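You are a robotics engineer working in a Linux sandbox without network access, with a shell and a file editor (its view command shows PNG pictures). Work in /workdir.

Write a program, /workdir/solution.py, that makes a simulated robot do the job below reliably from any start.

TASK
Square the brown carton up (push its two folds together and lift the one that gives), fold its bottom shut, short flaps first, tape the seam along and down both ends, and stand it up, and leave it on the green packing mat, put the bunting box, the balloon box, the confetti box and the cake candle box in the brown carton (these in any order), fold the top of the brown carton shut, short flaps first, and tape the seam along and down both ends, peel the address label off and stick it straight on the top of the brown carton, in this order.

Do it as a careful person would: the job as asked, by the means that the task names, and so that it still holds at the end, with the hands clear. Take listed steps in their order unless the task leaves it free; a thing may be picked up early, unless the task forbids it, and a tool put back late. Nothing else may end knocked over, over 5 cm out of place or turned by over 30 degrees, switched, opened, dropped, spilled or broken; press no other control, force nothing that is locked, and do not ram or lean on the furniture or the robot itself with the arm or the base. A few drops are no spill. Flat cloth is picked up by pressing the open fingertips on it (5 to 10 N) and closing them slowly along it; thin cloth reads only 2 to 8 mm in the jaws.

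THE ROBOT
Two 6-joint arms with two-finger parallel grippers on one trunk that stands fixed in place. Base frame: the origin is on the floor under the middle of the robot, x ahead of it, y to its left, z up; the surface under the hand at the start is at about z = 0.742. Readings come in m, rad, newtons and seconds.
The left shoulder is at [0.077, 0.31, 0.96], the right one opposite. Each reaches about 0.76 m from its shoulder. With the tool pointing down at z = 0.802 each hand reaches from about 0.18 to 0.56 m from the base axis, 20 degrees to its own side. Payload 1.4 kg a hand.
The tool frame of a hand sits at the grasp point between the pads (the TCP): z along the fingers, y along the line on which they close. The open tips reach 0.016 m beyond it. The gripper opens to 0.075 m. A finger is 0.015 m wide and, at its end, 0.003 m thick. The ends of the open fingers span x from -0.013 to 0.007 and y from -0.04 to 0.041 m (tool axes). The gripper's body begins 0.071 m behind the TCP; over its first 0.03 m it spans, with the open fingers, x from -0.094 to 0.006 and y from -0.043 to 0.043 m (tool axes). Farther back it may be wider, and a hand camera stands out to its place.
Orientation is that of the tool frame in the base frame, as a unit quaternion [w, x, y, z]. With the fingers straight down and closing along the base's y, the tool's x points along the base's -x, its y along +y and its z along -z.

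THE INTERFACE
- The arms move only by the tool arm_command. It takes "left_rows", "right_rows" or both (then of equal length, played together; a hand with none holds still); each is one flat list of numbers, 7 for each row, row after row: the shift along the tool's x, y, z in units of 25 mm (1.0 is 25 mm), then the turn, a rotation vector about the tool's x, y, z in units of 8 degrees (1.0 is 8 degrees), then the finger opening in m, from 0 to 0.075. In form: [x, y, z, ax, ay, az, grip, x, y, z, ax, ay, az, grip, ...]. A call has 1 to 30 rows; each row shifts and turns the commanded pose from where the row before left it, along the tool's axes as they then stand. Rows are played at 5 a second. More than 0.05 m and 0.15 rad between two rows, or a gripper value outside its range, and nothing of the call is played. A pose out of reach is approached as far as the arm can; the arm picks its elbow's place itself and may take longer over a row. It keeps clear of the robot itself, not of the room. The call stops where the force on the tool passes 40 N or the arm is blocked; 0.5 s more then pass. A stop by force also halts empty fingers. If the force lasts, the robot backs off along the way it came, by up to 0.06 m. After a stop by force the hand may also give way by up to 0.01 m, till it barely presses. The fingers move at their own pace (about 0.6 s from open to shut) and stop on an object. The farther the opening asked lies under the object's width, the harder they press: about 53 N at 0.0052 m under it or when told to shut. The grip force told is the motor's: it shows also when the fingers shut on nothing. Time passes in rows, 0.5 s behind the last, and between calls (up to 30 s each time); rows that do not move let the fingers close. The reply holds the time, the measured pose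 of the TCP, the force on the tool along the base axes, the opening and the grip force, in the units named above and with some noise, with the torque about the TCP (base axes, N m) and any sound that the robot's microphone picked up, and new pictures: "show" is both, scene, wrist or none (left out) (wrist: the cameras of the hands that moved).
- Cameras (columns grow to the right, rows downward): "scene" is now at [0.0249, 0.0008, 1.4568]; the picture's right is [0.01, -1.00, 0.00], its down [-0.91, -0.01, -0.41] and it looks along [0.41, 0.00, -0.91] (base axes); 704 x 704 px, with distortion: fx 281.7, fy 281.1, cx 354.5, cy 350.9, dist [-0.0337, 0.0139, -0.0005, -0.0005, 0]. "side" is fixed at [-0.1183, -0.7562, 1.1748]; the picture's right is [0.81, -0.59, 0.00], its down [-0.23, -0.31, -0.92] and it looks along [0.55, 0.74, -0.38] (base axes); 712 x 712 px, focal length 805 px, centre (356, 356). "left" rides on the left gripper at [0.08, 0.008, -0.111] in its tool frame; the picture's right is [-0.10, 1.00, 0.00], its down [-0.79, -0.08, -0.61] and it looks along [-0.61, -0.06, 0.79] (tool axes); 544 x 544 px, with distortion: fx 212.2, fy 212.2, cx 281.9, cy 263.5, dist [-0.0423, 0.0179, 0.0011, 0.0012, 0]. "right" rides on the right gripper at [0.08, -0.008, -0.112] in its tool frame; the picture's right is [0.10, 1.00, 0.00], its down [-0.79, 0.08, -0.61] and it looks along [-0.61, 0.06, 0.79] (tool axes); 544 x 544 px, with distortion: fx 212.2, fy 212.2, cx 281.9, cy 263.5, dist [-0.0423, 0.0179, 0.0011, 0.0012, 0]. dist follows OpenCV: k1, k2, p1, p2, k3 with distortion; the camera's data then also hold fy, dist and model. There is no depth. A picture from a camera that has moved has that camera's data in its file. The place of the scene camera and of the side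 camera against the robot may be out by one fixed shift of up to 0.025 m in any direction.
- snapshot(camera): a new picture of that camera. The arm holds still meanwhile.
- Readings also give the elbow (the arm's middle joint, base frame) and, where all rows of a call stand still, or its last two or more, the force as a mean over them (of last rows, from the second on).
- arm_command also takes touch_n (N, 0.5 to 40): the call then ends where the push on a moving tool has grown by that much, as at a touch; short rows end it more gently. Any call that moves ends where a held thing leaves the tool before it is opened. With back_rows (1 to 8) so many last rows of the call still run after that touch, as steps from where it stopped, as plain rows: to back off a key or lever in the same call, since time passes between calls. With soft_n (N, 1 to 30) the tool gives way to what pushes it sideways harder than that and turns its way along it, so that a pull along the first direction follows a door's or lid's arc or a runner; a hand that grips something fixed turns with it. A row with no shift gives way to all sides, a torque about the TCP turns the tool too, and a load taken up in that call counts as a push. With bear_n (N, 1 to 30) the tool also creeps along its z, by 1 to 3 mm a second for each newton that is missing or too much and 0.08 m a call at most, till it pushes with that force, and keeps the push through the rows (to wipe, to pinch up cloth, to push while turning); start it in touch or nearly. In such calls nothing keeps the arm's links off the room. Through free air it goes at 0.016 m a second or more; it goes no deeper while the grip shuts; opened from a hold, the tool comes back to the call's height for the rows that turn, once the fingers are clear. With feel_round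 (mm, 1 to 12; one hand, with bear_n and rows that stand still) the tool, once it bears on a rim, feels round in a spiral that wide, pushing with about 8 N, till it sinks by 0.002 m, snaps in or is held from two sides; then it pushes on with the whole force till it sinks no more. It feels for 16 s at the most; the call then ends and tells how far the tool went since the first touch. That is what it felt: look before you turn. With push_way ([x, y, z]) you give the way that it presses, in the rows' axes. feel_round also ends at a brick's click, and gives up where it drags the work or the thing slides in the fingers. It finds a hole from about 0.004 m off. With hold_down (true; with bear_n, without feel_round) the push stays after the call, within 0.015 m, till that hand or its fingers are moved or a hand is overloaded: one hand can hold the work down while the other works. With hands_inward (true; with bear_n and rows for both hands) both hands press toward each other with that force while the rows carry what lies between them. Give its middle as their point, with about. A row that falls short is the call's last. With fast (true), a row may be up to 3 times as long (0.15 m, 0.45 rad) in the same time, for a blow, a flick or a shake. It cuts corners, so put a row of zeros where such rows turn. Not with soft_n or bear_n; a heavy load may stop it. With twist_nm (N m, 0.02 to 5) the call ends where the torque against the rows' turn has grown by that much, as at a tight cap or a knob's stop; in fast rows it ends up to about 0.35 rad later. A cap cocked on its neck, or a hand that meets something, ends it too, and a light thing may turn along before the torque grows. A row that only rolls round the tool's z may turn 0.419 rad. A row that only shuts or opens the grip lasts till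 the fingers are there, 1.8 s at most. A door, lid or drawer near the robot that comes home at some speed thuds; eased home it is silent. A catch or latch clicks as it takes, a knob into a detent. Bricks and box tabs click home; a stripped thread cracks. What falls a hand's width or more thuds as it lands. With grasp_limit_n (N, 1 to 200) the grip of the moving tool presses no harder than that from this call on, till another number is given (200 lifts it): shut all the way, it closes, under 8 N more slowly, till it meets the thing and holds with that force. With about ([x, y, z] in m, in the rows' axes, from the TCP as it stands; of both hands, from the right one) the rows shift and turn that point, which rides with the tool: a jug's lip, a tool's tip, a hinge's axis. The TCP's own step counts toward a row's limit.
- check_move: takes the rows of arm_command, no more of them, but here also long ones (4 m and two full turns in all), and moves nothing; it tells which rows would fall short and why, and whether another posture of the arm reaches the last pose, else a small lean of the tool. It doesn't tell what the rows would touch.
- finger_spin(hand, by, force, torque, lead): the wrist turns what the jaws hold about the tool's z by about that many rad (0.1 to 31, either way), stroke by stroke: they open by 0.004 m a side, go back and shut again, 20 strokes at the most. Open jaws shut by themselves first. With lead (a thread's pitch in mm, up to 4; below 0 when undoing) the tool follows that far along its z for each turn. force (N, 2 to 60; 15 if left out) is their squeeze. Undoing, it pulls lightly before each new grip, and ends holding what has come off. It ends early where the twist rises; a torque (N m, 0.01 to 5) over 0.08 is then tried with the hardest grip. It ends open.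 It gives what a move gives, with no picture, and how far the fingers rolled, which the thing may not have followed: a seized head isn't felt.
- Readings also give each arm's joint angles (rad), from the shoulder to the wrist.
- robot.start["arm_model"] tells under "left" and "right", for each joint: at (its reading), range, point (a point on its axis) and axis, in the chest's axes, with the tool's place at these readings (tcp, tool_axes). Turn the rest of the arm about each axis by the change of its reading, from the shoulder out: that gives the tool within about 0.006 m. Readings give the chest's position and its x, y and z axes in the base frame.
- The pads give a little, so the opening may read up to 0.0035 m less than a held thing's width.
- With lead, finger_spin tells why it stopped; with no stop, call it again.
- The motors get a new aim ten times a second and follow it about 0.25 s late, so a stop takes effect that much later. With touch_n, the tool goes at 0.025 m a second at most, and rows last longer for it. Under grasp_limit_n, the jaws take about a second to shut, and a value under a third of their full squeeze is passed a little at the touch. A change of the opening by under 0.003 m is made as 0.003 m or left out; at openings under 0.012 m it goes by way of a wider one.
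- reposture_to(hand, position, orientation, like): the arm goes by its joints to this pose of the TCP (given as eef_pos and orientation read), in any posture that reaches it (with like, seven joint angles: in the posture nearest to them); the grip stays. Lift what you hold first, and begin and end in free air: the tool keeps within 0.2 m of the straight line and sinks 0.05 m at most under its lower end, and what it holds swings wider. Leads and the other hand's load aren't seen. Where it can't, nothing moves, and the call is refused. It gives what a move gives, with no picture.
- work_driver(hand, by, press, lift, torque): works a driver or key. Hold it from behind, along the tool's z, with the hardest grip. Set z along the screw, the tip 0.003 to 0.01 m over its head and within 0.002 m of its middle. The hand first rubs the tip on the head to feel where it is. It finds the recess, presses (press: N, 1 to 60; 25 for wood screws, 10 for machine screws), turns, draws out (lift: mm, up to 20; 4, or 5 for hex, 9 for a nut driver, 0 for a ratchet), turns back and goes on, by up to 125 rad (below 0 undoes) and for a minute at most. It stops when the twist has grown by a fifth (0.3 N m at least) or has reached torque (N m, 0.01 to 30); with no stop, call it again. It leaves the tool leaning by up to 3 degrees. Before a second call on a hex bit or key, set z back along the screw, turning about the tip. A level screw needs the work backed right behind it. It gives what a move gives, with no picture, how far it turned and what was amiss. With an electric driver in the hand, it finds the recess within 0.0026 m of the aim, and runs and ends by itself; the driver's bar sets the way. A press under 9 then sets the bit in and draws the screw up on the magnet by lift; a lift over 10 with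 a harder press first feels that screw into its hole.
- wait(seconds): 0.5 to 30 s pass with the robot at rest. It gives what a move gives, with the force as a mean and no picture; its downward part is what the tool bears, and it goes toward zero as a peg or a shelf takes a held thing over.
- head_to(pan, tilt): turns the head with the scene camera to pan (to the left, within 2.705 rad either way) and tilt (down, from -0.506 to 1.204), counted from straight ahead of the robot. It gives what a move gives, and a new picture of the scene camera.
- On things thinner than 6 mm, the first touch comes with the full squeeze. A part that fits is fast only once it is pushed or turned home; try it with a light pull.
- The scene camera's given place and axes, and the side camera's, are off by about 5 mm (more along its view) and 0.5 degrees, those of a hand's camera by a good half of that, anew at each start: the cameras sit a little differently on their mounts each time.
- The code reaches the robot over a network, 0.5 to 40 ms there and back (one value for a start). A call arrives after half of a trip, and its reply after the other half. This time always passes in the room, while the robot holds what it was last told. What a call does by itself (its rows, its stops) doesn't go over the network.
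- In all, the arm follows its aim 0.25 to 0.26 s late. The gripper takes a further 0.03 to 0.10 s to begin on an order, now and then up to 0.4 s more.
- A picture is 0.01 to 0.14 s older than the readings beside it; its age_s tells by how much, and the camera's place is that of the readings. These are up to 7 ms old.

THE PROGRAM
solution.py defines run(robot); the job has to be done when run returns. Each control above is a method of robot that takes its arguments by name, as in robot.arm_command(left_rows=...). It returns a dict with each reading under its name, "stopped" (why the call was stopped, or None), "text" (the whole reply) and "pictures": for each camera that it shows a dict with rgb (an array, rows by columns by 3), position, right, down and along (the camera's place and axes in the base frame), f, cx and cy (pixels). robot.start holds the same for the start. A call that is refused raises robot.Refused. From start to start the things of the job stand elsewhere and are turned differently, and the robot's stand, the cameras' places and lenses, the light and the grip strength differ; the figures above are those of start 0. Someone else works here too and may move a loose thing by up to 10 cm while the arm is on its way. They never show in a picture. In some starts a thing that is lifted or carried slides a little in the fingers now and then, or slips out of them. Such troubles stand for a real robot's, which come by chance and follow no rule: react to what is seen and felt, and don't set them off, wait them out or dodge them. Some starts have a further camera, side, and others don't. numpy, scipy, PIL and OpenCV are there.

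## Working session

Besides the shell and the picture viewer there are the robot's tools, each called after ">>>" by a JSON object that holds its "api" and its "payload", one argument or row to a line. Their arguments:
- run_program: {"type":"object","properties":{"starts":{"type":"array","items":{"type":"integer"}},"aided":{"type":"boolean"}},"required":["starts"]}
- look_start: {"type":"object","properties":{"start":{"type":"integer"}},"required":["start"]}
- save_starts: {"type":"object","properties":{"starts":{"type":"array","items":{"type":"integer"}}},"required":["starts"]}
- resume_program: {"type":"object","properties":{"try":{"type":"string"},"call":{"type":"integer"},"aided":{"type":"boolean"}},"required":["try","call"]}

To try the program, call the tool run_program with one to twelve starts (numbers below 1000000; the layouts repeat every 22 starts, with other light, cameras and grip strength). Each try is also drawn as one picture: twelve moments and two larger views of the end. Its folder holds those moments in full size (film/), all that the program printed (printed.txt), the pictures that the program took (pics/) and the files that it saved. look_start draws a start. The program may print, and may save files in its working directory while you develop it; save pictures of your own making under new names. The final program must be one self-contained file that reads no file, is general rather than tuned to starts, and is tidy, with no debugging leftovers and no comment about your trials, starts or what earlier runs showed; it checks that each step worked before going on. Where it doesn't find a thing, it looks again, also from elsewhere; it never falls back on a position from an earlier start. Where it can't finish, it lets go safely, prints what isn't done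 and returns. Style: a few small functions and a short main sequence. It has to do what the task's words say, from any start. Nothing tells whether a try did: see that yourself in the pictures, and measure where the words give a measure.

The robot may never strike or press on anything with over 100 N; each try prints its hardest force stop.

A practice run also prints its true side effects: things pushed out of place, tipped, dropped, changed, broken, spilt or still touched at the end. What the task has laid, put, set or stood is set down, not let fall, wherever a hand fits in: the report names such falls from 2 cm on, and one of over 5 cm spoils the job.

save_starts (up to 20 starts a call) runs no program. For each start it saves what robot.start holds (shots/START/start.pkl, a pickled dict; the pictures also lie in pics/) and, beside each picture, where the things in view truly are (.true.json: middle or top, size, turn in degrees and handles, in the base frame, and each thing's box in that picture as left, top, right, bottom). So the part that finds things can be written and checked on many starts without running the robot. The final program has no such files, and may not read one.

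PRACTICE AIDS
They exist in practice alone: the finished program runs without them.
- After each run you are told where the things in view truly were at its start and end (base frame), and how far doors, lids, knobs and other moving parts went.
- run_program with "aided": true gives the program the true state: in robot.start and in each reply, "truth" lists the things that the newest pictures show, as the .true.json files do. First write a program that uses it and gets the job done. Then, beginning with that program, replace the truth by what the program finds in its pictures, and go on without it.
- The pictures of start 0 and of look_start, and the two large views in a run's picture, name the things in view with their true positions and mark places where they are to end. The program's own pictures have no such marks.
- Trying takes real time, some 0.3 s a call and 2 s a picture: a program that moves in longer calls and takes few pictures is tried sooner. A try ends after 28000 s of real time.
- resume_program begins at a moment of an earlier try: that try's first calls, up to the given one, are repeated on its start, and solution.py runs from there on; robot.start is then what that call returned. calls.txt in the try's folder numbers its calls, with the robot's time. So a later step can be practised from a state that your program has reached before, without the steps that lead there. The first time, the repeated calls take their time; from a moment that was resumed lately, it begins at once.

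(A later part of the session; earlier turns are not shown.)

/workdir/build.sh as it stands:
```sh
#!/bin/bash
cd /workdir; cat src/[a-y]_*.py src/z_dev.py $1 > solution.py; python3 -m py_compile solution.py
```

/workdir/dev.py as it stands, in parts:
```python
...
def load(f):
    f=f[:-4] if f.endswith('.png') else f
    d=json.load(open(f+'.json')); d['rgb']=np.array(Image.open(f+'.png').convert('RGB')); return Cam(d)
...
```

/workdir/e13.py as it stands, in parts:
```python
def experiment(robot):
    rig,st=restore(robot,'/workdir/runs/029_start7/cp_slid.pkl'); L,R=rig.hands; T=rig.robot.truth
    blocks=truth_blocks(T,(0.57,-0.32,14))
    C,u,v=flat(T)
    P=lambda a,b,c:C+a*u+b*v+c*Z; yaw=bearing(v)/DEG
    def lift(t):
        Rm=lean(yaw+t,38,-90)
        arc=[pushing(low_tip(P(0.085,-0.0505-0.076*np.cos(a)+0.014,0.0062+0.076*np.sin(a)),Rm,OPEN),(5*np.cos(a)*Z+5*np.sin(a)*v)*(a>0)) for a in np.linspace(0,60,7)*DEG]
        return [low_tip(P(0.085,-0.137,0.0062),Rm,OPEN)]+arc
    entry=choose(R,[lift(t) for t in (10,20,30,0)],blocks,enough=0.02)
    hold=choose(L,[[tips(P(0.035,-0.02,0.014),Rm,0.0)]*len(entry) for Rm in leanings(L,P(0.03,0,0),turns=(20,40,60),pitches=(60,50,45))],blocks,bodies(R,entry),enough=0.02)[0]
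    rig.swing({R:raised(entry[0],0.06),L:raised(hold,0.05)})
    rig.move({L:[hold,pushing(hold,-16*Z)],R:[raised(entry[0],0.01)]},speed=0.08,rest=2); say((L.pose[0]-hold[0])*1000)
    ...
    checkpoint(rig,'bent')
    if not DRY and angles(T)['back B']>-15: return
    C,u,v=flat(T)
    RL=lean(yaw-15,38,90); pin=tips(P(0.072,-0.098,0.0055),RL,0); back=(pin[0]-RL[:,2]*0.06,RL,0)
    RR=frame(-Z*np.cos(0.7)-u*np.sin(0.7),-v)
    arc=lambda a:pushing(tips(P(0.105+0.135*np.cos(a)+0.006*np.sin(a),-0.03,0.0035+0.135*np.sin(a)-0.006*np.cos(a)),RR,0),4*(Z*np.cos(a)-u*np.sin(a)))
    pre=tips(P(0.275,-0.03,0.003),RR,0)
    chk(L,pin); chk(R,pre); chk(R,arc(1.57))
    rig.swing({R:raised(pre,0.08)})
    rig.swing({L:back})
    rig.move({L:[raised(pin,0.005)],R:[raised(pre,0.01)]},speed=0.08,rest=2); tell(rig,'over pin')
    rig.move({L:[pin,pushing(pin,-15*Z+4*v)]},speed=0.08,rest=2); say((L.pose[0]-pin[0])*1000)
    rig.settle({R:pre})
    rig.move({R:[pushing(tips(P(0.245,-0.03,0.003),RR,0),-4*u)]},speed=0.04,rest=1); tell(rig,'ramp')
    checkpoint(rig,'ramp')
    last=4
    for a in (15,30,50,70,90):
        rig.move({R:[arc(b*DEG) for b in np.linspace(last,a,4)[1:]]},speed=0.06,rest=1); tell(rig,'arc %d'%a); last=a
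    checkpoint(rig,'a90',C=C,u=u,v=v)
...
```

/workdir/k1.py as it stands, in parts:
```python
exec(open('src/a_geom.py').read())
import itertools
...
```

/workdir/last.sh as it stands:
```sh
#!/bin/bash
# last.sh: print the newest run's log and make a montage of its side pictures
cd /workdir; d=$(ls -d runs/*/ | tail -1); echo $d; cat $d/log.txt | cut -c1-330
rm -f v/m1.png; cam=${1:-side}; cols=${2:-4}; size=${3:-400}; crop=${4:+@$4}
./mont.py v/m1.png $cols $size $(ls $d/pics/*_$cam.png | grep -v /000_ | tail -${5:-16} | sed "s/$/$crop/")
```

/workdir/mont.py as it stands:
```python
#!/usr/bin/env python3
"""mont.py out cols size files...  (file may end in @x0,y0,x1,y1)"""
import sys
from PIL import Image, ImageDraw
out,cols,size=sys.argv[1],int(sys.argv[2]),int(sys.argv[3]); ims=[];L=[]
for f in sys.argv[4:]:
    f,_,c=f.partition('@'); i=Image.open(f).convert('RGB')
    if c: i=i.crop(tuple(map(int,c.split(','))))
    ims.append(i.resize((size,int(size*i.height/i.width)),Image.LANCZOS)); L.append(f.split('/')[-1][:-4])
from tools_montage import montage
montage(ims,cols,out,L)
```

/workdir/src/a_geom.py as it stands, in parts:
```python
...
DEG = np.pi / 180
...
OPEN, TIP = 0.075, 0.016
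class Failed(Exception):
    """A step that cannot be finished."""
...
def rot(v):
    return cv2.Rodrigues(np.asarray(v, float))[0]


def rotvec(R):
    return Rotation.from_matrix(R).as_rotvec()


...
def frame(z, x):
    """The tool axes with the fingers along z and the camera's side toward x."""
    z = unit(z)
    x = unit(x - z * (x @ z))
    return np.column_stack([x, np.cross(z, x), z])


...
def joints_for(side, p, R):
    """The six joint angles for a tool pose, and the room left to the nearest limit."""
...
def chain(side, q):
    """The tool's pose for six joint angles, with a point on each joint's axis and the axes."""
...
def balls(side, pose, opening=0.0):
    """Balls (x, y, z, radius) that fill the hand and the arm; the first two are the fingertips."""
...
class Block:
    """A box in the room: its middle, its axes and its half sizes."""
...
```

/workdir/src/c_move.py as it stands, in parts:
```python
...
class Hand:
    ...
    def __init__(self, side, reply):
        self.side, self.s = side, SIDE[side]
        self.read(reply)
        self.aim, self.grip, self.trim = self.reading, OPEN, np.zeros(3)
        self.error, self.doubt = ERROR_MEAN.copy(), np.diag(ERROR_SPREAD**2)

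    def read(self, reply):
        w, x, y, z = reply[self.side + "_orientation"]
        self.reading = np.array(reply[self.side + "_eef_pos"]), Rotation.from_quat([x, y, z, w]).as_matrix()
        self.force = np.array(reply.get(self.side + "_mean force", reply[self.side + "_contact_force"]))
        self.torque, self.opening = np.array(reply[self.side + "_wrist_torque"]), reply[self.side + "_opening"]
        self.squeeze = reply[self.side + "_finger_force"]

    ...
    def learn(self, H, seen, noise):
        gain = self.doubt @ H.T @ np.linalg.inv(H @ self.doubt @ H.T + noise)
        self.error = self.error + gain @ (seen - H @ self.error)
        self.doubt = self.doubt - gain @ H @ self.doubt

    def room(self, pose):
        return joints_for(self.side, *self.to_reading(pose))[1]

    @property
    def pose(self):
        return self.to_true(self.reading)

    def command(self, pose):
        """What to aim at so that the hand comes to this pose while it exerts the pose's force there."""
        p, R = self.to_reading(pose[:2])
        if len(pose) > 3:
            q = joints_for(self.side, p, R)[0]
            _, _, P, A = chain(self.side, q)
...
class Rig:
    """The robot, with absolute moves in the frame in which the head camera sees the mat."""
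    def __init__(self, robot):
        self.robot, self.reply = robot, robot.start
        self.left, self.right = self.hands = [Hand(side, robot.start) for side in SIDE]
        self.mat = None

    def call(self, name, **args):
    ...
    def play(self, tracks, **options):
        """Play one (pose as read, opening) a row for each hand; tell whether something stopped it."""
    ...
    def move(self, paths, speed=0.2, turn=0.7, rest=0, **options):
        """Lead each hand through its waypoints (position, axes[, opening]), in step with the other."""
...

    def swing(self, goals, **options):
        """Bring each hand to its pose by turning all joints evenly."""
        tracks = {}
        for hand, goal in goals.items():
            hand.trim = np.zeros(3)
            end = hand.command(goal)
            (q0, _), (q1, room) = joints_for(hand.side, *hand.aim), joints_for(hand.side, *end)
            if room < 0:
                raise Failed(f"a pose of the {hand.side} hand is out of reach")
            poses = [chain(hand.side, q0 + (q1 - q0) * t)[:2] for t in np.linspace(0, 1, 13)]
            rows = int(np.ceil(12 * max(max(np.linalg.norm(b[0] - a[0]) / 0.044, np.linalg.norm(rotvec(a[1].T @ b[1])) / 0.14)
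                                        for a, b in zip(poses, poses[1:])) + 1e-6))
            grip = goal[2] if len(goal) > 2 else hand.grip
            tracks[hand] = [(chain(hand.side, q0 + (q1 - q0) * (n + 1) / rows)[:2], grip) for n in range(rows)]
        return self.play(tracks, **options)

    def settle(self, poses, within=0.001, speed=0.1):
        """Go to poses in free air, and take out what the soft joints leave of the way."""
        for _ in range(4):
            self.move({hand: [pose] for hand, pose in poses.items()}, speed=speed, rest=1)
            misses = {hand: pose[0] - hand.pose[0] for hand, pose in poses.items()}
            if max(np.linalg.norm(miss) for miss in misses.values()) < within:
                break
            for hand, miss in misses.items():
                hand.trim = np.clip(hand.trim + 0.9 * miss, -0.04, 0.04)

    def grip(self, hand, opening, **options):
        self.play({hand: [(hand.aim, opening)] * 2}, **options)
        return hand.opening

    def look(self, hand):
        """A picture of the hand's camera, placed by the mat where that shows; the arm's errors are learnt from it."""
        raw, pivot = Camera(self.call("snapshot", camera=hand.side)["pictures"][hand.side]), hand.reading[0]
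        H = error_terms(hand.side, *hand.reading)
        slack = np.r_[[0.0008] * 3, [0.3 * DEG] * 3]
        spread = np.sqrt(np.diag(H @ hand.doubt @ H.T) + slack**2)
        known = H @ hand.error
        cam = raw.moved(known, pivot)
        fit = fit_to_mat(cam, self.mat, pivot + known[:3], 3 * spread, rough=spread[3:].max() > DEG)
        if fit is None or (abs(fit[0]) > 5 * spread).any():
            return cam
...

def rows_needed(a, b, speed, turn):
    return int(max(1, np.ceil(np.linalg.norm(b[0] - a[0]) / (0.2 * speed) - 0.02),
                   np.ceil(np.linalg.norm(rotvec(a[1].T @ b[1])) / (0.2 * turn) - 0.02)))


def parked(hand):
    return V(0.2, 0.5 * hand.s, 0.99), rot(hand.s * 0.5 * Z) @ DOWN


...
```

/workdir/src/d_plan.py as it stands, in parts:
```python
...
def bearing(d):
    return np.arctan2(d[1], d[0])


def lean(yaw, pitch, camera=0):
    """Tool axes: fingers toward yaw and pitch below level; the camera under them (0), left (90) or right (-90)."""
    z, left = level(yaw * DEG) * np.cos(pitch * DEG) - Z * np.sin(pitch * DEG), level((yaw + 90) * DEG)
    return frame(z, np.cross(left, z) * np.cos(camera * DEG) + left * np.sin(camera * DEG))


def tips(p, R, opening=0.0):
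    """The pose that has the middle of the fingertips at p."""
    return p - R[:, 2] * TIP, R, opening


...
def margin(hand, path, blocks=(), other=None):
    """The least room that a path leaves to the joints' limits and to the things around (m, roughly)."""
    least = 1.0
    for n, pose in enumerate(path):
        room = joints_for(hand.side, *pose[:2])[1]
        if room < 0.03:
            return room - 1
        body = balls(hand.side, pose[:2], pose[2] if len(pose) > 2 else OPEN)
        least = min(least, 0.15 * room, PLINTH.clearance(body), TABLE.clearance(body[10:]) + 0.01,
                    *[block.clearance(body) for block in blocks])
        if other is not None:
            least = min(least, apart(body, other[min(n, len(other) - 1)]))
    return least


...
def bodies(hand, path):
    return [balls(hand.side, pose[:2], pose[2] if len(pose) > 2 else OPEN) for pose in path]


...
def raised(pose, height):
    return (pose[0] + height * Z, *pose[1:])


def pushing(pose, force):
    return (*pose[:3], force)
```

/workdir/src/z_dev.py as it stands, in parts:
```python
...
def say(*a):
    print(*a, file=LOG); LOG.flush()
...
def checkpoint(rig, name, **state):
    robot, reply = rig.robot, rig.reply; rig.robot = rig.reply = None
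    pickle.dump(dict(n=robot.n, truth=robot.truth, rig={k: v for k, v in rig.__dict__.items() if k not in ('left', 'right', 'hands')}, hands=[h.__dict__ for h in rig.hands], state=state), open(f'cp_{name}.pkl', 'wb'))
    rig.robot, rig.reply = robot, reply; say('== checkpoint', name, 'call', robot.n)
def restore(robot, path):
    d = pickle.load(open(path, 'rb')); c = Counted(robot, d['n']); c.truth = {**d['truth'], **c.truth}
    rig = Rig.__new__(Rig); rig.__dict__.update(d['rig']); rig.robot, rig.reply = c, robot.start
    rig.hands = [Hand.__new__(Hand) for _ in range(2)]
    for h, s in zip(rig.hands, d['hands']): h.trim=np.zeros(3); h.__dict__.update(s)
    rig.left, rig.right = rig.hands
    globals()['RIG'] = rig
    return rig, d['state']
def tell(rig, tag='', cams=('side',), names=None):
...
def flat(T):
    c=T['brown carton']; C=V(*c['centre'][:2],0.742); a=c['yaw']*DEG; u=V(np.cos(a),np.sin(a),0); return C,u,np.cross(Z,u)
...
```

>>> {"api": "resume_program", "payload": {
  "try": "029_start7",
  "call": 34,
  "aided": true
}}

```text
start 7: the program ran to its end; ended at 106 s after 39 calls; force stops 0; side effects: post carton back bottom is still touched; picture: runs/032_start7/film.png
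truly, at the start (base frame, m): brown carton middle [0.454, 0.11, 0.744], turned -88.0 degrees; green packing mat top [0.435, 0.05, 0.742], turned -90.0 degrees; bunting box middle [0.458, 0.515, 0.755], turned 44.0 degrees; brown carton inside top [0.41, 0.109, 0.82], turned -88.0 degrees; balloon box middle [0.323, -0.36, 0.758], turned -169.0 degrees; confetti box middle [0.325, -0.263, 0.757], turned -109.0 degrees; cake candle box middle [0.379, 0.318, 0.751], turned 25.0 degrees; address label middle [0.562, 0.345, 0.816], turned -98.0 degrees; brown carton back bottom flap middle [0.37, -0.042, 0.753], turned to 0.0 degrees (shut 90.0, open 0.0); brown carton left bottom flap middle [0.369, 0.138, 0.75], turned to 0.0 degrees (shut 90.0, open 0.0); brown carton right bottom flap middle [0.374, -0.072, 0.746], turned to -0.0 degrees (shut 90.0, open 0.0); brown carton front bottom flap middle [0.366, 0.107, 0.744], turned to 0.0 degrees (shut 90.0, open 0.0); brown carton left wall middle [0.454, 0.14, 0.75], turned to 2.0 degrees (shut 90.0, open 0.0); brown carton back wall middle [0.459, -0.04, 0.753], turned to 178.0 degrees (shut 90.0, open 0.0); brown carton left top flap middle [0.539, 0.142, 0.75], turned to 0.0 degrees (shut 90.0, open 0.0); label feeder middle [0.588, 0.341, 0.777], turned -98.0 degrees
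truly, at the end (base frame, m): brown carton middle [0.432, 0.135, 0.745], turned -87.0 degrees; green packing mat top [0.435, 0.05, 0.742], turned -90.0 degrees; bunting box middle [0.458, 0.515, 0.755], turned 44.0 degrees; brown carton inside top [0.386, 0.132, 0.821], turned -87.0 degrees; balloon box middle [0.323, -0.36, 0.758], turned -169.0 degrees; confetti box middle [0.325, -0.263, 0.757], turned -109.0 degrees; cake candle box middle [0.379, 0.318, 0.751], turned 25.0 degrees; address label middle [0.562, 0.345, 0.816], turned -98.0 degrees; brown carton front bottom flap middle [0.344, 0.13, 0.744], turned to 1.2 degrees (shut 90.0, open 0.0); brown carton back bottom flap middle [0.352, -0.02, 0.753], turned to -0.6 degrees (shut 90.0, open 0.0); brown carton left bottom flap middle [0.346, 0.16, 0.75], turned to -0.7 degrees (shut 90.0, open 0.0); brown carton back wall middle [0.441, -0.015, 0.754], turned to 178.0 degrees (shut 90.0, open 0.0); brown carton right bottom flap middle [0.358, -0.05, 0.746], turned to 1.0 degrees (shut 90.0, open 0.0); brown carton left wall middle [0.43, 0.165, 0.751], turned to 2.0 degrees (shut 90.0, open 0.0); brown carton right wall middle [0.443, -0.045, 0.747], turned to 2.0 degrees (shut 90.0, open 0.0); brown carton front top flap middle [0.521, 0.14, 0.746], turned to 0.0 degrees (shut 90.0, open 0.0)
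truly, parts that move: brown carton back bottom flap turns from 90 (shut) to 0 (open) degrees: 0 at the start, -67.7 to 0 on the way, -0.6 at the end; brown carton left bottom flap turns from 90 (shut) to 0 (open) degrees: 0 at the start, -8 to 0 on the way, -0.7 at the end; brown carton right bottom flap turns from 90 (shut) to 0 (open) degrees: -0 at the start, -0 to 1 on the way, 1 at the end; brown carton front bottom flap turns from 90 (shut) to 0 (open) degrees: 0 at the start, 0 to 8.8 on the way, 1.2 at the end; brown carton left wall turns from 90 (shut) to 0 (open) degrees: 2 at the start, 2 to 2 on the way, 2 at the end; brown carton back wall turns from 90 (shut) to 0 (open) degrees: 178 at the start, 178 to 178 on the way, 178 at the end; brown carton left top flap turns from 90 (shut) to 0 (open) degrees: 0 at the start, 0 to 0 on the way, 0 at the end; brown carton back top flap turns from 90 (shut) to 0 (open) degrees: 0 at the start, 0 to 0 on the way, 0 at the end
```

```bash
cd /workdir && ./last.sh side 4 340 150,150,620,560 16
```

```text
runs/032_start7/
   choose right 0.021 [ 0.774  0.15  -0.616] [ 0.191 -0.982 -0.   ]
   choose left 0.012 [ 0.044 -0.706 -0.707] [-0.044  0.706 -0.707]
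[-2.707  2.043 -1.513]
trim [0.001 0.    0.001]
[42] in L [0.443 0.106 0.766] [-2.  3. 20.] R [0.363 0.043 0.788] [-4. -0.  3.] C [0.466, 0.128, 0.744] y-89.0 t0 bB=-4 lwall=2
[-3.372 -0.39  -0.286]
[44] up L [0.443 0.106 0.766] [-1.  3. 20.] R [0.369 0.043 0.814] [-6. -2. -4.] C [0.466, 0.128, 0.744] y-89.0 t0 bB=-22 lwall=2
[-1.414 -0.432 -0.475]
[46] up L [0.443 0.106 0.766] [-1.  2. 21.] R [0.384 0.043 0.837] [-4. -1. -5.] C [0.466, 0.128, 0.744] y-89.0 t0 bB=-44 lwall=2
[-0.137 -0.668 -0.574]
[48] up L [0.444 0.106 0.766] [-1.  3. 19.] R [0.404 0.043 0.852] [-3. -0. -4.] C [0.466, 0.128, 0.744] y-89.0 t0 bB=-68 lwall=2
[ 0.03  -0.784 -2.352]
[50] out L [0.446 0.104 0.847] [ 0.  0. -0.] R [0.354 0.045 0.873] [ 0.  1. -0.] C [0.466, 0.128, 0.744] y-89.0 t0 bB=-32 lwall=2
== checkpoint bent call 50
   chk  left room 0.63 plinth 0.015 table 0.019
   chk  right room 0.86 plinth 0.176 table 0.022
   chk  right room 0.53 plinth 0.207 table 0.158
[54] over pin L [0.361 0.057 0.769] [-1.  1.  4.] R [ 0.441 -0.158  0.77 ] [0. 0. 0.] C [0.432, 0.129, 0.744] y-89.0 t0 bB=-17 lwall=2
[3.365 0.416 4.261]
[59] ramp L [0.36  0.058 0.761] [-1.  0. 17.] R [ 0.441 -0.131  0.756] [  2. -14.   6.] C [0.432, 0.13, 0.744] y-89.0 t0 lwall=2
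== checkpoint ramp call 59
[61] arc 15 L [0.362 0.059 0.764] [-3.  2. 20.] R [ 0.447 -0.129  0.775] [ 4. -3. -9.] C [0.433, 0.133, 0.754] y-87.0 t9 bB=-5 fB=9 lB=-8 lwall=2
[63] arc 30 L [0.361 0.06  0.761] [-0. -1. 16.] R [ 0.439 -0.101  0.823] [ 0. -0.  0.] C [0.432, 0.135, 0.745] y-87.0 t1 bB=-1 fB=1 lB=-1 lwall=2
[65] arc 50 L [0.361 0.06  0.761] [ 0.  1. 15.] R [ 0.44  -0.069  0.864] [-0. -0.  0.] C [0.432, 0.135, 0.745] y-87.0 t1 bB=-1 fB=1 lB=-1 lwall=2
[67] arc 70 L [0.361 0.06  0.761] [-1. -0. 15.] R [ 0.438 -0.029  0.887] [0. 1. 0.] C [0.432, 0.135, 0.745] y-87.0 t1 bB=-1 fB=1 lB=-1 lwall=2
[69] arc 90 L [0.361 0.06  0.761] [-0. -0. 15.] R [0.438 0.015 0.898] [-1. -0. -0.] C [0.432, 0.135, 0.745] y-87.0 t1 bB=-1 fB=1 lB=-1 lwall=2
== checkpoint a90 call 69
[71] released L [0.361 0.06  0.761] [-1.  0. 15.] R [ 0.44  -0.142  0.912] [ 2. -0.  0.] C [0.432, 0.135, 0.745] y-87.0 t1 bB=-1 fB=1 lB=-1 lwall=2
[73] later L [0.361 0.06  0.761] [-0. -0. 15.] R [ 0.44  -0.142  0.912] [ 1.  0. -0.] C [0.432, 0.135, 0.745] y-87.0 t1 bB=-1 fB=1 lB=-1 lwall=2
```

View /workdir/v/m1.png

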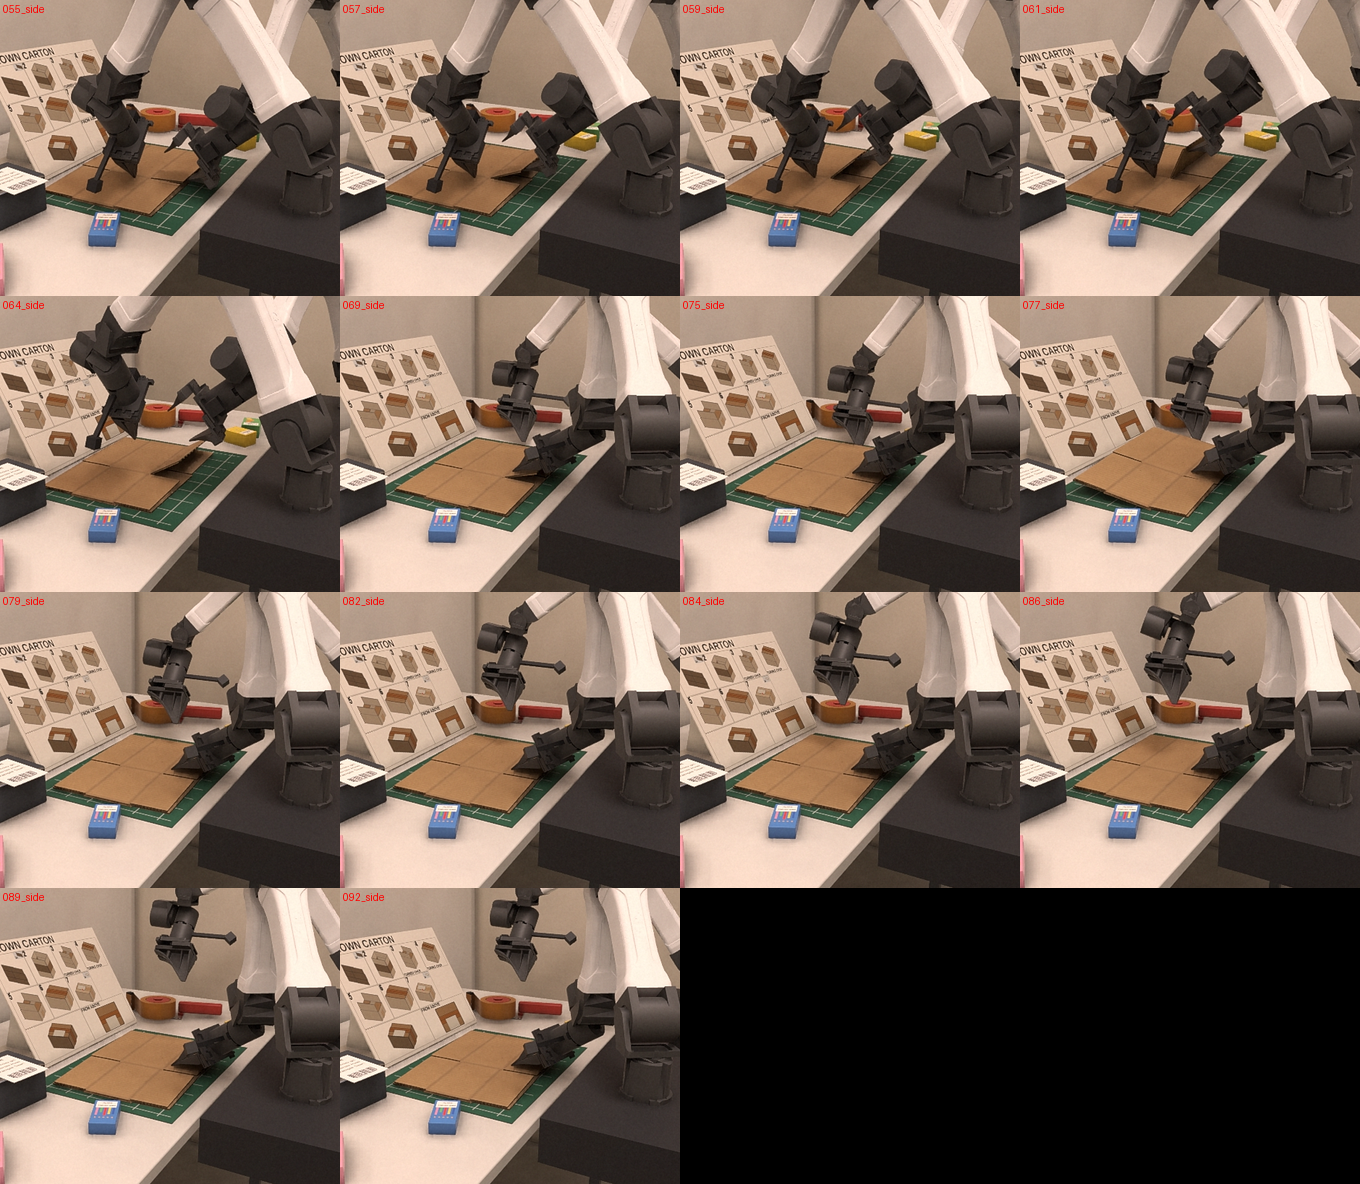

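```bash
cd /workdir && python3 - <<'E'
import pickle,numpy as np
G={}; exec(open('src/a_geom.py').read(),G); globals().update(G)
D=pickle.load(open('runs/032_start7/data.pkl','rb')); dq=[];tau=[]
for s,aim,rd,F,Tq in D:
    q0=joints_for(s,*aim)[0]; q1=joints_for(s,*rd)[0]; p,_,P,A=chain(s,q1); dq.append(q1-q0); tau.append(np.cross(A,p-P)@F+A@Tq)
dq=np.array(dq);tau=np.array(tau)
for j in range(6):
    k=np.polyfit(tau[:,j],dq[:,j],1); print(j,'K',round(1/k[0],1),'off',k[1].round(4),'res',np.std(dq[:,j]-np.polyval(k,tau[:,j])).round(4),'tau range',tau[:,j].min().round(1),tau[:,j].max().round(1))
s=open('src/c_move.py').read()
old=s[s.index("    def swing("):s.index("    def settle(")]
new='''    def swing(self, goals, **options):
        """Bring each hand to its pose by turning all joints evenly."""
        tracks = {}
        for hand, goal in goals.items():
            if hand.room(goal[:2]) < 0:
                raise Failed(f"a pose of the {hand.side} hand is out of reach")
            hand.trim = np.zeros(3)
            grip = goal[2] if len(goal) > 2 else hand.grip
            tracks[hand] = [(pose, grip) for pose in sweep(hand.side, hand.aim, hand.command(goal))]
        return self.play(tracks, **options)

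    def travel(self, hand, goal, blocks=()):
        """Bring a hand to a pose, round the things, the carton and the other hand."""
        other = self.other(hand)
        blocks, arm = [*self.things.values(), *blocks], [other.body(other.pose)]
        start, end, grip = hand.pose, goal[:2], max(hand.grip, goal[2])
        wanted = min(0.025, margin(hand, [(*start, hand.grip), goal], blocks, arm) - 0.002)
        best, most = None, -np.inf
        for vias in detours(hand, start, end):
            poses = [start, *vias, end]
            if min(hand.room(pose) for pose in vias + [end]) < 0.02:
                continue
            way = [(*pose, grip) for a, b in zip(poses, poses[1:]) for pose in sweep(hand.side, a, b, 0.7)]
            room = margin(hand, way[:-1], blocks, arm)
            if room > most:
                best, most = vias, room
            if most >= wanted:
                break
        if most < wanted: say('   travel', hand.side, 'most %.3f wanted %.3f' % (most, wanted))  # DEV
        if best is None or most < min(wanted, 0) - 0.01:
            raise Failed(f"the {hand.side} hand finds no free way")
        hand.trim = np.zeros(3)
        aims = [hand.aim] + [hand.command(pose) for pose in [*best, goal]]
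        track = [(pose, goal[2]) for a, b in zip(aims, aims[1:]) for pose in sweep(hand.side, a, b)]
        if self.play({hand: track}):
            raise Failed(f"the {hand.side} hand was stopped on its way")

    def other(self, hand):
        return self.right if hand is self.left else self.left

'''
s=s.replace(old,new)
s=s.replace("        self.mat = None\n","        self.mat, self.things = None, {}\n")
s=s.replace("self.aim, self.grip, self.trim = self.reading, OPEN, np.zeros(3)","self.aim, self.grip, self.trim, self.load = self.reading, OPEN, np.zeros(3), np.zeros((0, 4))")
s=s.replace("""    @property
    def pose(self):""","""    def body(self, pose):
        \"\"\"Balls that fill the arm, the hand and what it holds.\"\"\"
        held = np.column_stack([pose[0] + self.load[:, :3] @ pose[1].T, self.load[:, 3]])
        return np.vstack([balls(self.side, pose[:2], pose[2] if len(pose) > 2 else self.grip), held])

    @property
    def pose(self):""")
s=s.replace('''def rows_needed(''','''def sweep(side, a, b, pace=1.0):
    """Poses from a to b with all joints turning evenly, each within one row's reach of the last."""
    q0, q1 = joints_for(side, *a)[0], joints_for(side, *b)[0]
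    poses = [chain(side, q0 + (q1 - q0) * t)[:2] for t in np.linspace(0, 1, 9)]
    rows = int(np.ceil(8 / pace * max(max(np.linalg.norm(b[0] - a[0]) / 0.042, np.linalg.norm(rotvec(a[1].T @ b[1])) / 0.135)
                                      for a, b in zip(poses, poses[1:])) + 1e-6))
    return [chain(side, q0 + (q1 - q0) * (n + 1) / rows)[:2] for n in range(rows)]


def detours(hand, start, end):
    """Lists of poses to go by, the plainest first."""
    yield []
    for height in (0.04, 0.08, 0.13, 0.19):
        top = max(start[0][2], end[0][2]) + height - 0.04
        up, over = (raised(pose, max(height, min(top - pose[0][2], 0.2))) for pose in (start, end))
        yield from ([over], [up], [up, over])
    for height in (0.06, 0.12):
        back, before = ((pose[0] - pose[1][:, 2] * 0.06, pose[1]) for pose in (start, end))
        yield [back, raised(back, height), raised(before, height), before]
        yield [raised(start, height), parked(hand), raised(end, height)]
        yield [back, parked(hand), before]


def rows_needed(''')
open('src/c_move.py','w').write(s)
s=open('src/d_plan.py').read()
s=s.replace("body = balls(hand.side, pose[:2], pose[2] if len(pose) > 2 else OPEN)","body = hand.body(pose)")
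s=s.replace("return [balls(hand.side, pose[:2], pose[2] if len(pose) > 2 else OPEN) for pose in path]","return [hand.body(pose) for pose in path]")
open('src/d_plan.py','w').write(s)
s=open('src/z_dev.py').read()
s=s.replace("h.trim=np.zeros(3);","h.trim=np.zeros(3); h.load=np.zeros((0,4));").replace("rig = Rig.__new__(Rig);","rig = Rig.__new__(Rig); rig.things={};")
open('src/z_dev.py','w').write(s)
s=open('e13.py').read()
i=s.index("    def lift(t)"); j=s.index("    C,u,v=flat(T)\n    RL")
s=s[:i]+s[j:]
s=s.replace("029_start7/cp_slid","032_start7/cp_bent")
s=s.replace("""    rig.swing({R:raised(pre,0.08)})
    rig.swing({L:back})
""","""    K=[Block(P(0.075,0,0.025),rot(Z*bearing(u)),(0.18,0.12,0.025))]
    rig.travel(R,raised(pre,0.08),K); rig.travel(L,back,K)
""")
open('e14.py','w').write(s)
E
./build.sh e14.py && ./dry.py 7 | tail -8
```

```text
0 K 388.8 off -0.0001 res 0.0019 tau range -5.4 1.5
1 K 417.3 off -0.004 res 0.0041 tau range -8.4 2.9
2 K 240.5 off 0.0029 res 0.0041 tau range -4.7 2.6
3 K 13.8 off -0.004 res 0.0121 tau range -2.0 1.1
4 K 14.1 off 0.0016 res 0.0102 tau range -1.6 1.9
5 K 10.8 off 0.0003 res 0.0056 tau range -0.4 0.6
   chk  left room 0.63 plinth 0.015 table 0.019
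   chk  right room 0.86 plinth 0.176 table 0.022
   chk  right room 0.53 plinth 0.207 table 0.158
== checkpoint ramp call 58
== checkpoint a90 call 68
```

>>> {"api": "resume_program", "payload": {
  "try": "032_start7",
  "call": 50,
  "aided": true
}}

```text
start 7: the program ran to its end; ended at 109 s after 25 calls; force stops 0; side effects: post carton front bottom is still touched; picture: runs/033_start7/film.png
truly, at the start (base frame, m): brown carton middle [0.454, 0.11, 0.744], turned -88.0 degrees; green packing mat top [0.435, 0.05, 0.742], turned -90.0 degrees; bunting box middle [0.458, 0.515, 0.755], turned 44.0 degrees; brown carton inside top [0.41, 0.109, 0.82], turned -88.0 degrees; balloon box middle [0.323, -0.36, 0.758], turned -169.0 degrees; confetti box middle [0.325, -0.263, 0.757], turned -109.0 degrees; cake candle box middle [0.379, 0.318, 0.751], turned 25.0 degrees; address label middle [0.562, 0.345, 0.816], turned -98.0 degrees; brown carton back bottom flap middle [0.37, -0.042, 0.753], turned to 0.0 degrees (shut 90.0, open 0.0); brown carton left bottom flap middle [0.369, 0.138, 0.75], turned to 0.0 degrees (shut 90.0, open 0.0); brown carton right bottom flap middle [0.374, -0.072, 0.746], turned to -0.0 degrees (shut 90.0, open 0.0); brown carton front bottom flap middle [0.366, 0.107, 0.744], turned to 0.0 degrees (shut 90.0, open 0.0); brown carton left wall middle [0.454, 0.14, 0.75], turned to 2.0 degrees (shut 90.0, open 0.0); brown carton back wall middle [0.459, -0.04, 0.753], turned to 178.0 degrees (shut 90.0, open 0.0); brown carton left top flap middle [0.539, 0.142, 0.75], turned to 0.0 degrees (shut 90.0, open 0.0); label feeder middle [0.588, 0.341, 0.777], turned -98.0 degrees
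truly, at the end (base frame, m): brown carton middle [0.464, 0.133, 0.744], turned -87.0 degrees; green packing mat top [0.435, 0.05, 0.742], turned -90.0 degrees; bunting box middle [0.458, 0.515, 0.755], turned 44.0 degrees; brown carton inside top [0.419, 0.13, 0.821], turned -87.0 degrees; balloon box middle [0.323, -0.36, 0.758], turned -169.0 degrees; confetti box middle [0.325, -0.263, 0.757], turned -109.0 degrees; cake candle box middle [0.379, 0.318, 0.751], turned 25.0 degrees; address label middle [0.562, 0.345, 0.816], turned -98.0 degrees; brown carton front bottom flap middle [0.375, 0.128, 0.744], turned to -0.0 degrees (shut 90.0, open 0.0); brown carton right bottom flap middle [0.388, -0.041, 0.784], turned to -0.0 degrees (shut 90.0, open 0.0); brown carton back bottom flap middle [0.387, 0.001, 0.847], turned to -31.4 degrees (shut 90.0, open 0.0); brown carton left bottom flap middle [0.377, 0.171, 0.787], turned to 0.0 degrees (shut 90.0, open 0.0); brown carton back wall middle [0.47, 0.006, 0.827], turned to 148.1 degrees (shut 90.0, open 0.0); brown carton right wall middle [0.473, -0.037, 0.784], turned to 31.9 degrees (shut 90.0, open 0.0); brown carton left wall middle [0.461, 0.175, 0.787], turned to 31.9 degrees (shut 90.0, open 0.0); brown carton right top flap middle [0.558, -0.032, 0.784], turned to -0.0 degrees (shut 90.0, open 0.0)
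truly, parts that move: brown carton back bottom flap turns from 90 (shut) to 0 (open) degrees: 0 at the start, -67.7 to 0 on the way, -31.4 at the end; brown carton left bottom flap turns from 90 (shut) to 0 (open) degrees: 0 at the start, 0 to 0 on the way, 0 at the end; brown carton right bottom flap turns from 90 (shut) to 0 (open) degrees: -0 at the start, -0 to -0 on the way, -0 at the end; brown carton front bottom flap turns from 90 (shut) to 0 (open) degrees: 0 at the start, 0 to 0 on the way, -0 at the end; brown carton left wall turns from 90 (shut) to 0 (open) degrees: 2 at the start, 2 to 70.8 on the way, 31.9 at the end; brown carton back wall turns from 90 (shut) to 0 (open) degrees: 178 at the start, 90 to 178 on the way, 148.1 at the end; brown carton left top flap turns from 90 (shut) to 0 (open) degrees: 0 at the start, 0 to 0 on the way, 0 at the end; brown carton back top flap turns from 90 (shut) to 0 (open) degrees: 0 at the start, 0 to 0 on the way, 0 at the end
```

```bash
cd /workdir && ./last.sh side 3 400 150,100,620,560 9
```

```text
runs/033_start7/
   chk  left room 0.63 plinth 0.015 table 0.019
   chk  right room 0.86 plinth 0.176 table 0.022
   chk  right room 0.53 plinth 0.207 table 0.158
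[54] over pin L [0.357 0.059 0.763] [-0.  1.  1.] R [ 0.441 -0.158  0.77 ] [ 0. -0.  0.] C [0.466, 0.128, 0.744] y-89.0 t0 bB=-32 lwall=2
[-2.571  3.314 -3.688]
[61] ramp L [0.354 0.061 0.754] [-4. -1. 15.] R [ 0.442 -0.133  0.757] [  0. -10.   3.] C [0.464, 0.131, 0.744] y-87.0 t0 bB=-32 lwall=2
== checkpoint ramp call 61
[63] arc 15 L [0.354 0.062 0.754] [-4.  1. 14.] R [ 0.442 -0.129  0.783] [  0. -10.  -1.] C [0.464, 0.132, 0.744] y-87.0 t0 bB=-32 lwall=12 rwall=12
[65] arc 30 L [0.354 0.062 0.754] [-3.  2. 15.] R [ 0.442 -0.117  0.817] [ 2. -9.  2.] C [0.464, 0.132, 0.744] y-87.0 t0 bB=-32 lwall=26 rwall=26
[67] arc 50 L [0.354 0.062 0.754] [-3.  0. 14.] R [ 0.439 -0.077  0.861] [ 0. -3. -1.] C [0.464, 0.133, 0.744] y-87.0 t0 bB=-31 lwall=50 rwall=50
[69] arc 70 L [0.354 0.062 0.754] [-4.  0. 16.] R [ 0.438 -0.033  0.888] [ 1. -2. -1.] C [0.464, 0.133, 0.744] y-87.0 t0 bB=-31 lwall=71 rwall=71
[71] arc 90 L [0.354 0.062 0.754] [-3.  0. 15.] R [0.437 0.012 0.898] [-1. -3. -0.] C [0.464, 0.133, 0.744] y-87.0 t0 bB=-31 rwall=90
== checkpoint a90 call 71
[73] released L [0.354 0.062 0.754] [-3.  0. 14.] R [ 0.439 -0.142  0.912] [ 1. -1.  0.] C [0.464, 0.133, 0.744] y-87.0 t0 bB=-31 lwall=32 rwall=32
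[75] later L [0.354 0.062 0.754] [-3.  0. 14.] R [ 0.439 -0.142  0.913] [ 0.  0. -0.] C [0.464, 0.133, 0.744] y-87.0 t0 bB=-31 lwall=32 rwall=32
```

View /workdir/v/m1.png

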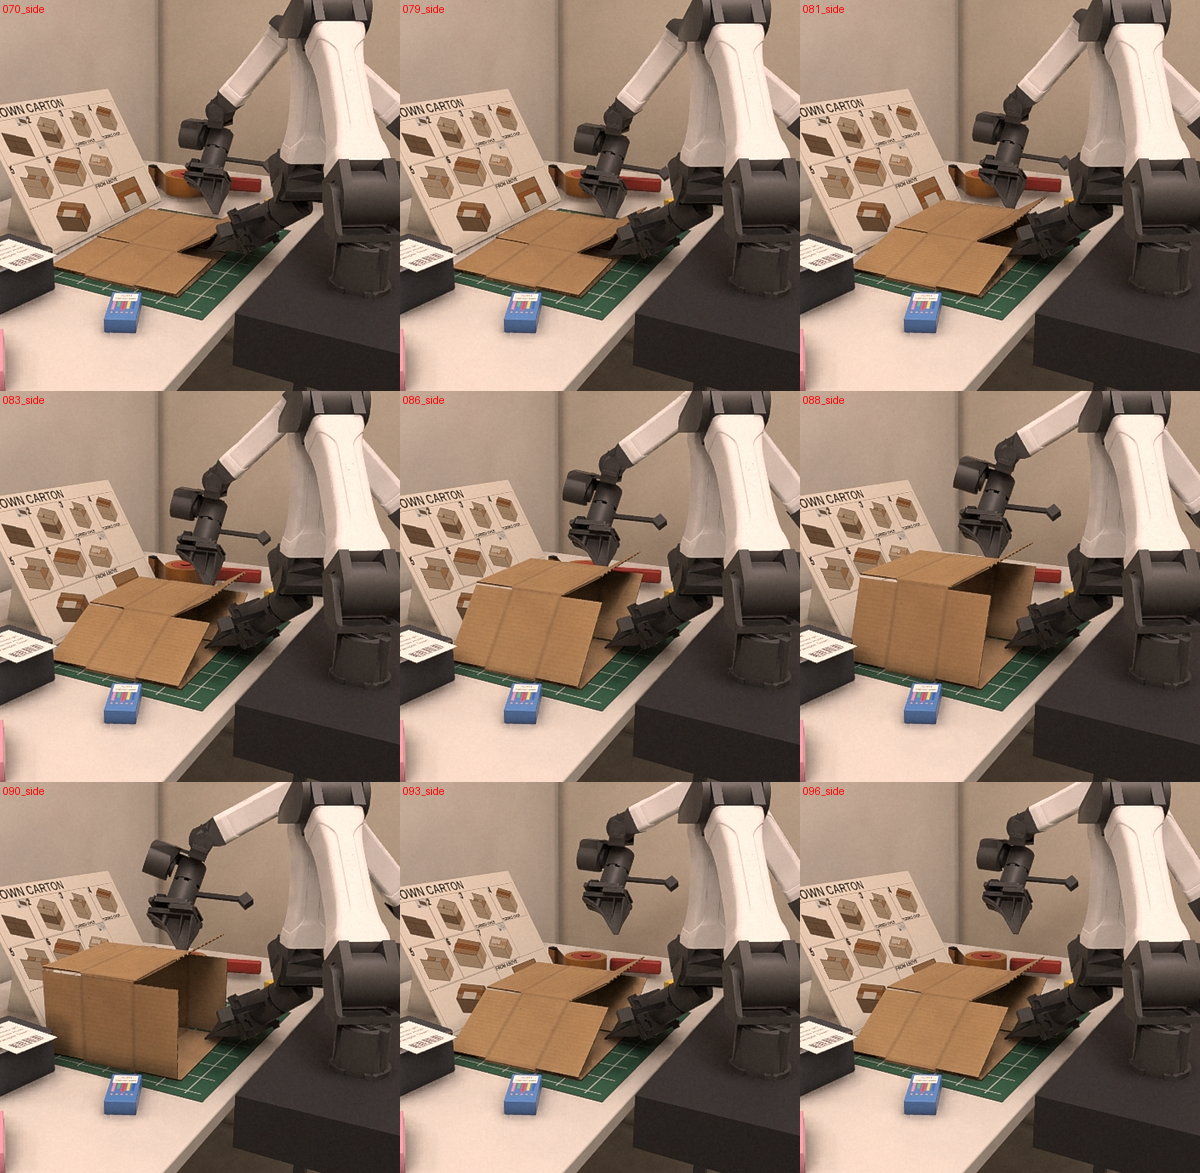

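```bash
cd /workdir && cat > e15.py <<'E'
def experiment(robot):
    rig,st=restore(robot,'/workdir/runs/033_start7/cp_a90.pkl'); L,R=rig.hands; T=rig.robot.truth
    C,u,v=flat(T)
    P=lambda a,b,c:C+a*u+b*v+c*Z; yaw=bearing(v)/DEG
    RR=frame(-Z*np.cos(0.7)-u*np.sin(0.7),-v)
    arc=lambda a,r=0.135:pushing(tips(P(0.105+r*np.cos(a)+0.006*np.sin(a),-0.0,0.0035+r*np.sin(a)-0.006*np.cos(a)),RR,0),3*(Z*np.cos(a)-u*np.sin(a)))
    rig.move({R:[tips(P(0.26,-0.0,0.16),RR,0)]},speed=0.1)
    RL=lean(yaw-5,38,90); pin0=(*L.pose,0); pin=tips(P(-0.02,-0.095,0.004),RL,0)
    rig.move({L:[pin0,raised(pin0,0.004),raised(pin,0.004),pin,pushing(pin,-15*Z+3*v)]},speed=0.08,rest=1); tell(rig,'pin')
    rig.move({R:[tips(P(0.26,0,0.06),RR,0),arc(30*DEG)[:3]]},speed=0.08)
    last=30
    for a in (90,100,110,125):
        rig.move({R:[arc(b*DEG) for b in np.linspace(last,a,7)[1:]]},speed=0.08,rest=1); tell(rig,'arc %d'%a,('side','scene')); last=a
    checkpoint(rig,'a125',C=C,u=u,v=v)
    rig.move({R:[tips(P(0.12,0,0.16),RR,0),tips(P(0.26,0,0.16),RR,0)]},speed=0.08,rest=1); tell(rig,'released')
E
./build.sh e15.py && ./dry.py 7 | tail -8
```

```text
== checkpoint a125 call 87
```

>>> {"api": "resume_program", "payload": {
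  "try": "033_start7",
  "call": 71,
  "aided": true
}}

```text
start 7: the program ran to its end; ended at 117 s after 18 calls; force stops 0; side effects: post carton front bottom is still touched; picture: runs/034_start7/film.png
truly, at the start (base frame, m): brown carton middle [0.454, 0.11, 0.744], turned -88.0 degrees; green packing mat top [0.435, 0.05, 0.742], turned -90.0 degrees; bunting box middle [0.458, 0.515, 0.755], turned 44.0 degrees; brown carton inside top [0.41, 0.109, 0.82], turned -88.0 degrees; balloon box middle [0.323, -0.36, 0.758], turned -169.0 degrees; confetti box middle [0.325, -0.263, 0.757], turned -109.0 degrees; cake candle box middle [0.379, 0.318, 0.751], turned 25.0 degrees; address label middle [0.562, 0.345, 0.816], turned -98.0 degrees; brown carton back bottom flap middle [0.37, -0.042, 0.753], turned to 0.0 degrees (shut 90.0, open 0.0); brown carton left bottom flap middle [0.369, 0.138, 0.75], turned to 0.0 degrees (shut 90.0, open 0.0); brown carton right bottom flap middle [0.374, -0.072, 0.746], turned to -0.0 degrees (shut 90.0, open 0.0); brown carton front bottom flap middle [0.366, 0.107, 0.744], turned to 0.0 degrees (shut 90.0, open 0.0); brown carton left wall middle [0.454, 0.14, 0.75], turned to 2.0 degrees (shut 90.0, open 0.0); brown carton back wall middle [0.459, -0.04, 0.753], turned to 178.0 degrees (shut 90.0, open 0.0); brown carton left top flap middle [0.539, 0.142, 0.75], turned to 0.0 degrees (shut 90.0, open 0.0); label feeder middle [0.588, 0.341, 0.777], turned -98.0 degrees
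truly, at the end (base frame, m): brown carton middle [0.464, 0.133, 0.744], turned -87.0 degrees; green packing mat top [0.435, 0.05, 0.742], turned -90.0 degrees; bunting box middle [0.458, 0.515, 0.755], turned 44.0 degrees; brown carton inside top [0.419, 0.131, 0.82], turned -87.0 degrees; balloon box middle [0.323, -0.36, 0.758], turned -169.0 degrees; confetti box middle [0.325, -0.263, 0.757], turned -109.0 degrees; cake candle box middle [0.379, 0.318, 0.751], turned 25.0 degrees; address label middle [0.562, 0.345, 0.816], turned -98.0 degrees; brown carton front bottom flap middle [0.375, 0.129, 0.744], turned to -0.0 degrees (shut 90.0, open 0.0); brown carton left bottom flap middle [0.375, 0.203, 0.814], turned to 0.0 degrees (shut 90.0, open 0.0); brown carton left wall middle [0.46, 0.207, 0.814], turned to 64.3 degrees (shut 90.0, open 0.0); brown carton right wall middle [0.471, -0.006, 0.813], turned to 64.3 degrees (shut 90.0, open 0.0); brown carton right bottom flap middle [0.386, -0.01, 0.812], turned to -0.0 degrees (shut 90.0, open 0.0); brown carton back bottom flap middle [0.384, 0.064, 0.903], turned to -31.3 degrees (shut 90.0, open 0.0); brown carton back wall middle [0.467, 0.068, 0.883], turned to 115.7 degrees (shut 90.0, open 0.0); brown carton right top flap middle [0.556, -0.001, 0.812], turned to -0.0 degrees (shut 90.0, open 0.0)
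truly, parts that move: brown carton back bottom flap turns from 90 (shut) to 0 (open) degrees: 0 at the start, -31.5 to 0 on the way, -31.3 at the end; brown carton left bottom flap turns from 90 (shut) to 0 (open) degrees: 0 at the start, 0 to 0 on the way, 0 at the end; brown carton right bottom flap turns from 90 (shut) to 0 (open) degrees: -0 at the start, -0 to -0 on the way, -0 at the end; brown carton front bottom flap turns from 90 (shut) to 0 (open) degrees: 0 at the start, 0 to 0 on the way, -0 at the end; brown carton left wall turns from 90 (shut) to 0 (open) degrees: 2 at the start, 2 to 90.5 on the way, 64.3 at the end; brown carton back wall turns from 90 (shut) to 0 (open) degrees: 178 at the start, 56.8 to 178 on the way, 115.7 at the end; brown carton left top flap turns from 90 (shut) to 0 (open) degrees: 0 at the start, 0 to 0 on the way, 0 at the end; brown carton front top flap turns from 90 (shut) to 0 (open) degrees: 0 at the start, 0 to 0 on the way, 0 at the end
```

```bash
cd /workdir && ./last.sh side 3 400 150,100,620,560 9
```

```text
runs/034_start7/
[74] pin L [0.353 0.149 0.754] [-1.  0. 13.] R [ 0.476 -0.139  0.915] [-0. -0.  1.] C [0.464, 0.133, 0.744] y-87.0 t0 bB=-31 lwall=32 rwall=32
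[78] arc 90 L [0.353 0.15  0.754] [-0. -0. 12.] R [0.469 0.016 0.896] [ 4. -0.  0.] C [0.464, 0.133, 0.744] y-87.0 t0 bB=-31 rwall=90
[81] arc 100 L [0.353 0.15  0.754] [-1. -1. 14.] R [0.468 0.038 0.895] [-3. -2.  0.] C [0.464, 0.133, 0.744] y-87.0 t0 bB=-31 rwall=100
[84] arc 110 L [0.353 0.15  0.754] [-1. -0. 14.] R [0.465 0.061 0.89 ] [-1. -2. -0.] C [0.464, 0.133, 0.744] y-87.0 t0 bB=-31 rwall=109
[87] arc 125 L [0.354 0.15  0.754] [ 0. -0. 12.] R [0.463 0.092 0.876] [-2. -4.  1.] C [0.464, 0.133, 0.744] y-87.0 t0 bB=-31 bT=-2 rwall=123
== checkpoint a125 call 87
[89] released L [0.354 0.15  0.754] [-0. -1. 13.] R [ 0.478 -0.138  0.916] [-1. -0.  1.] C [0.464, 0.133, 0.744] y-87.0 t0 bB=-31 lwall=64 rwall=64
```

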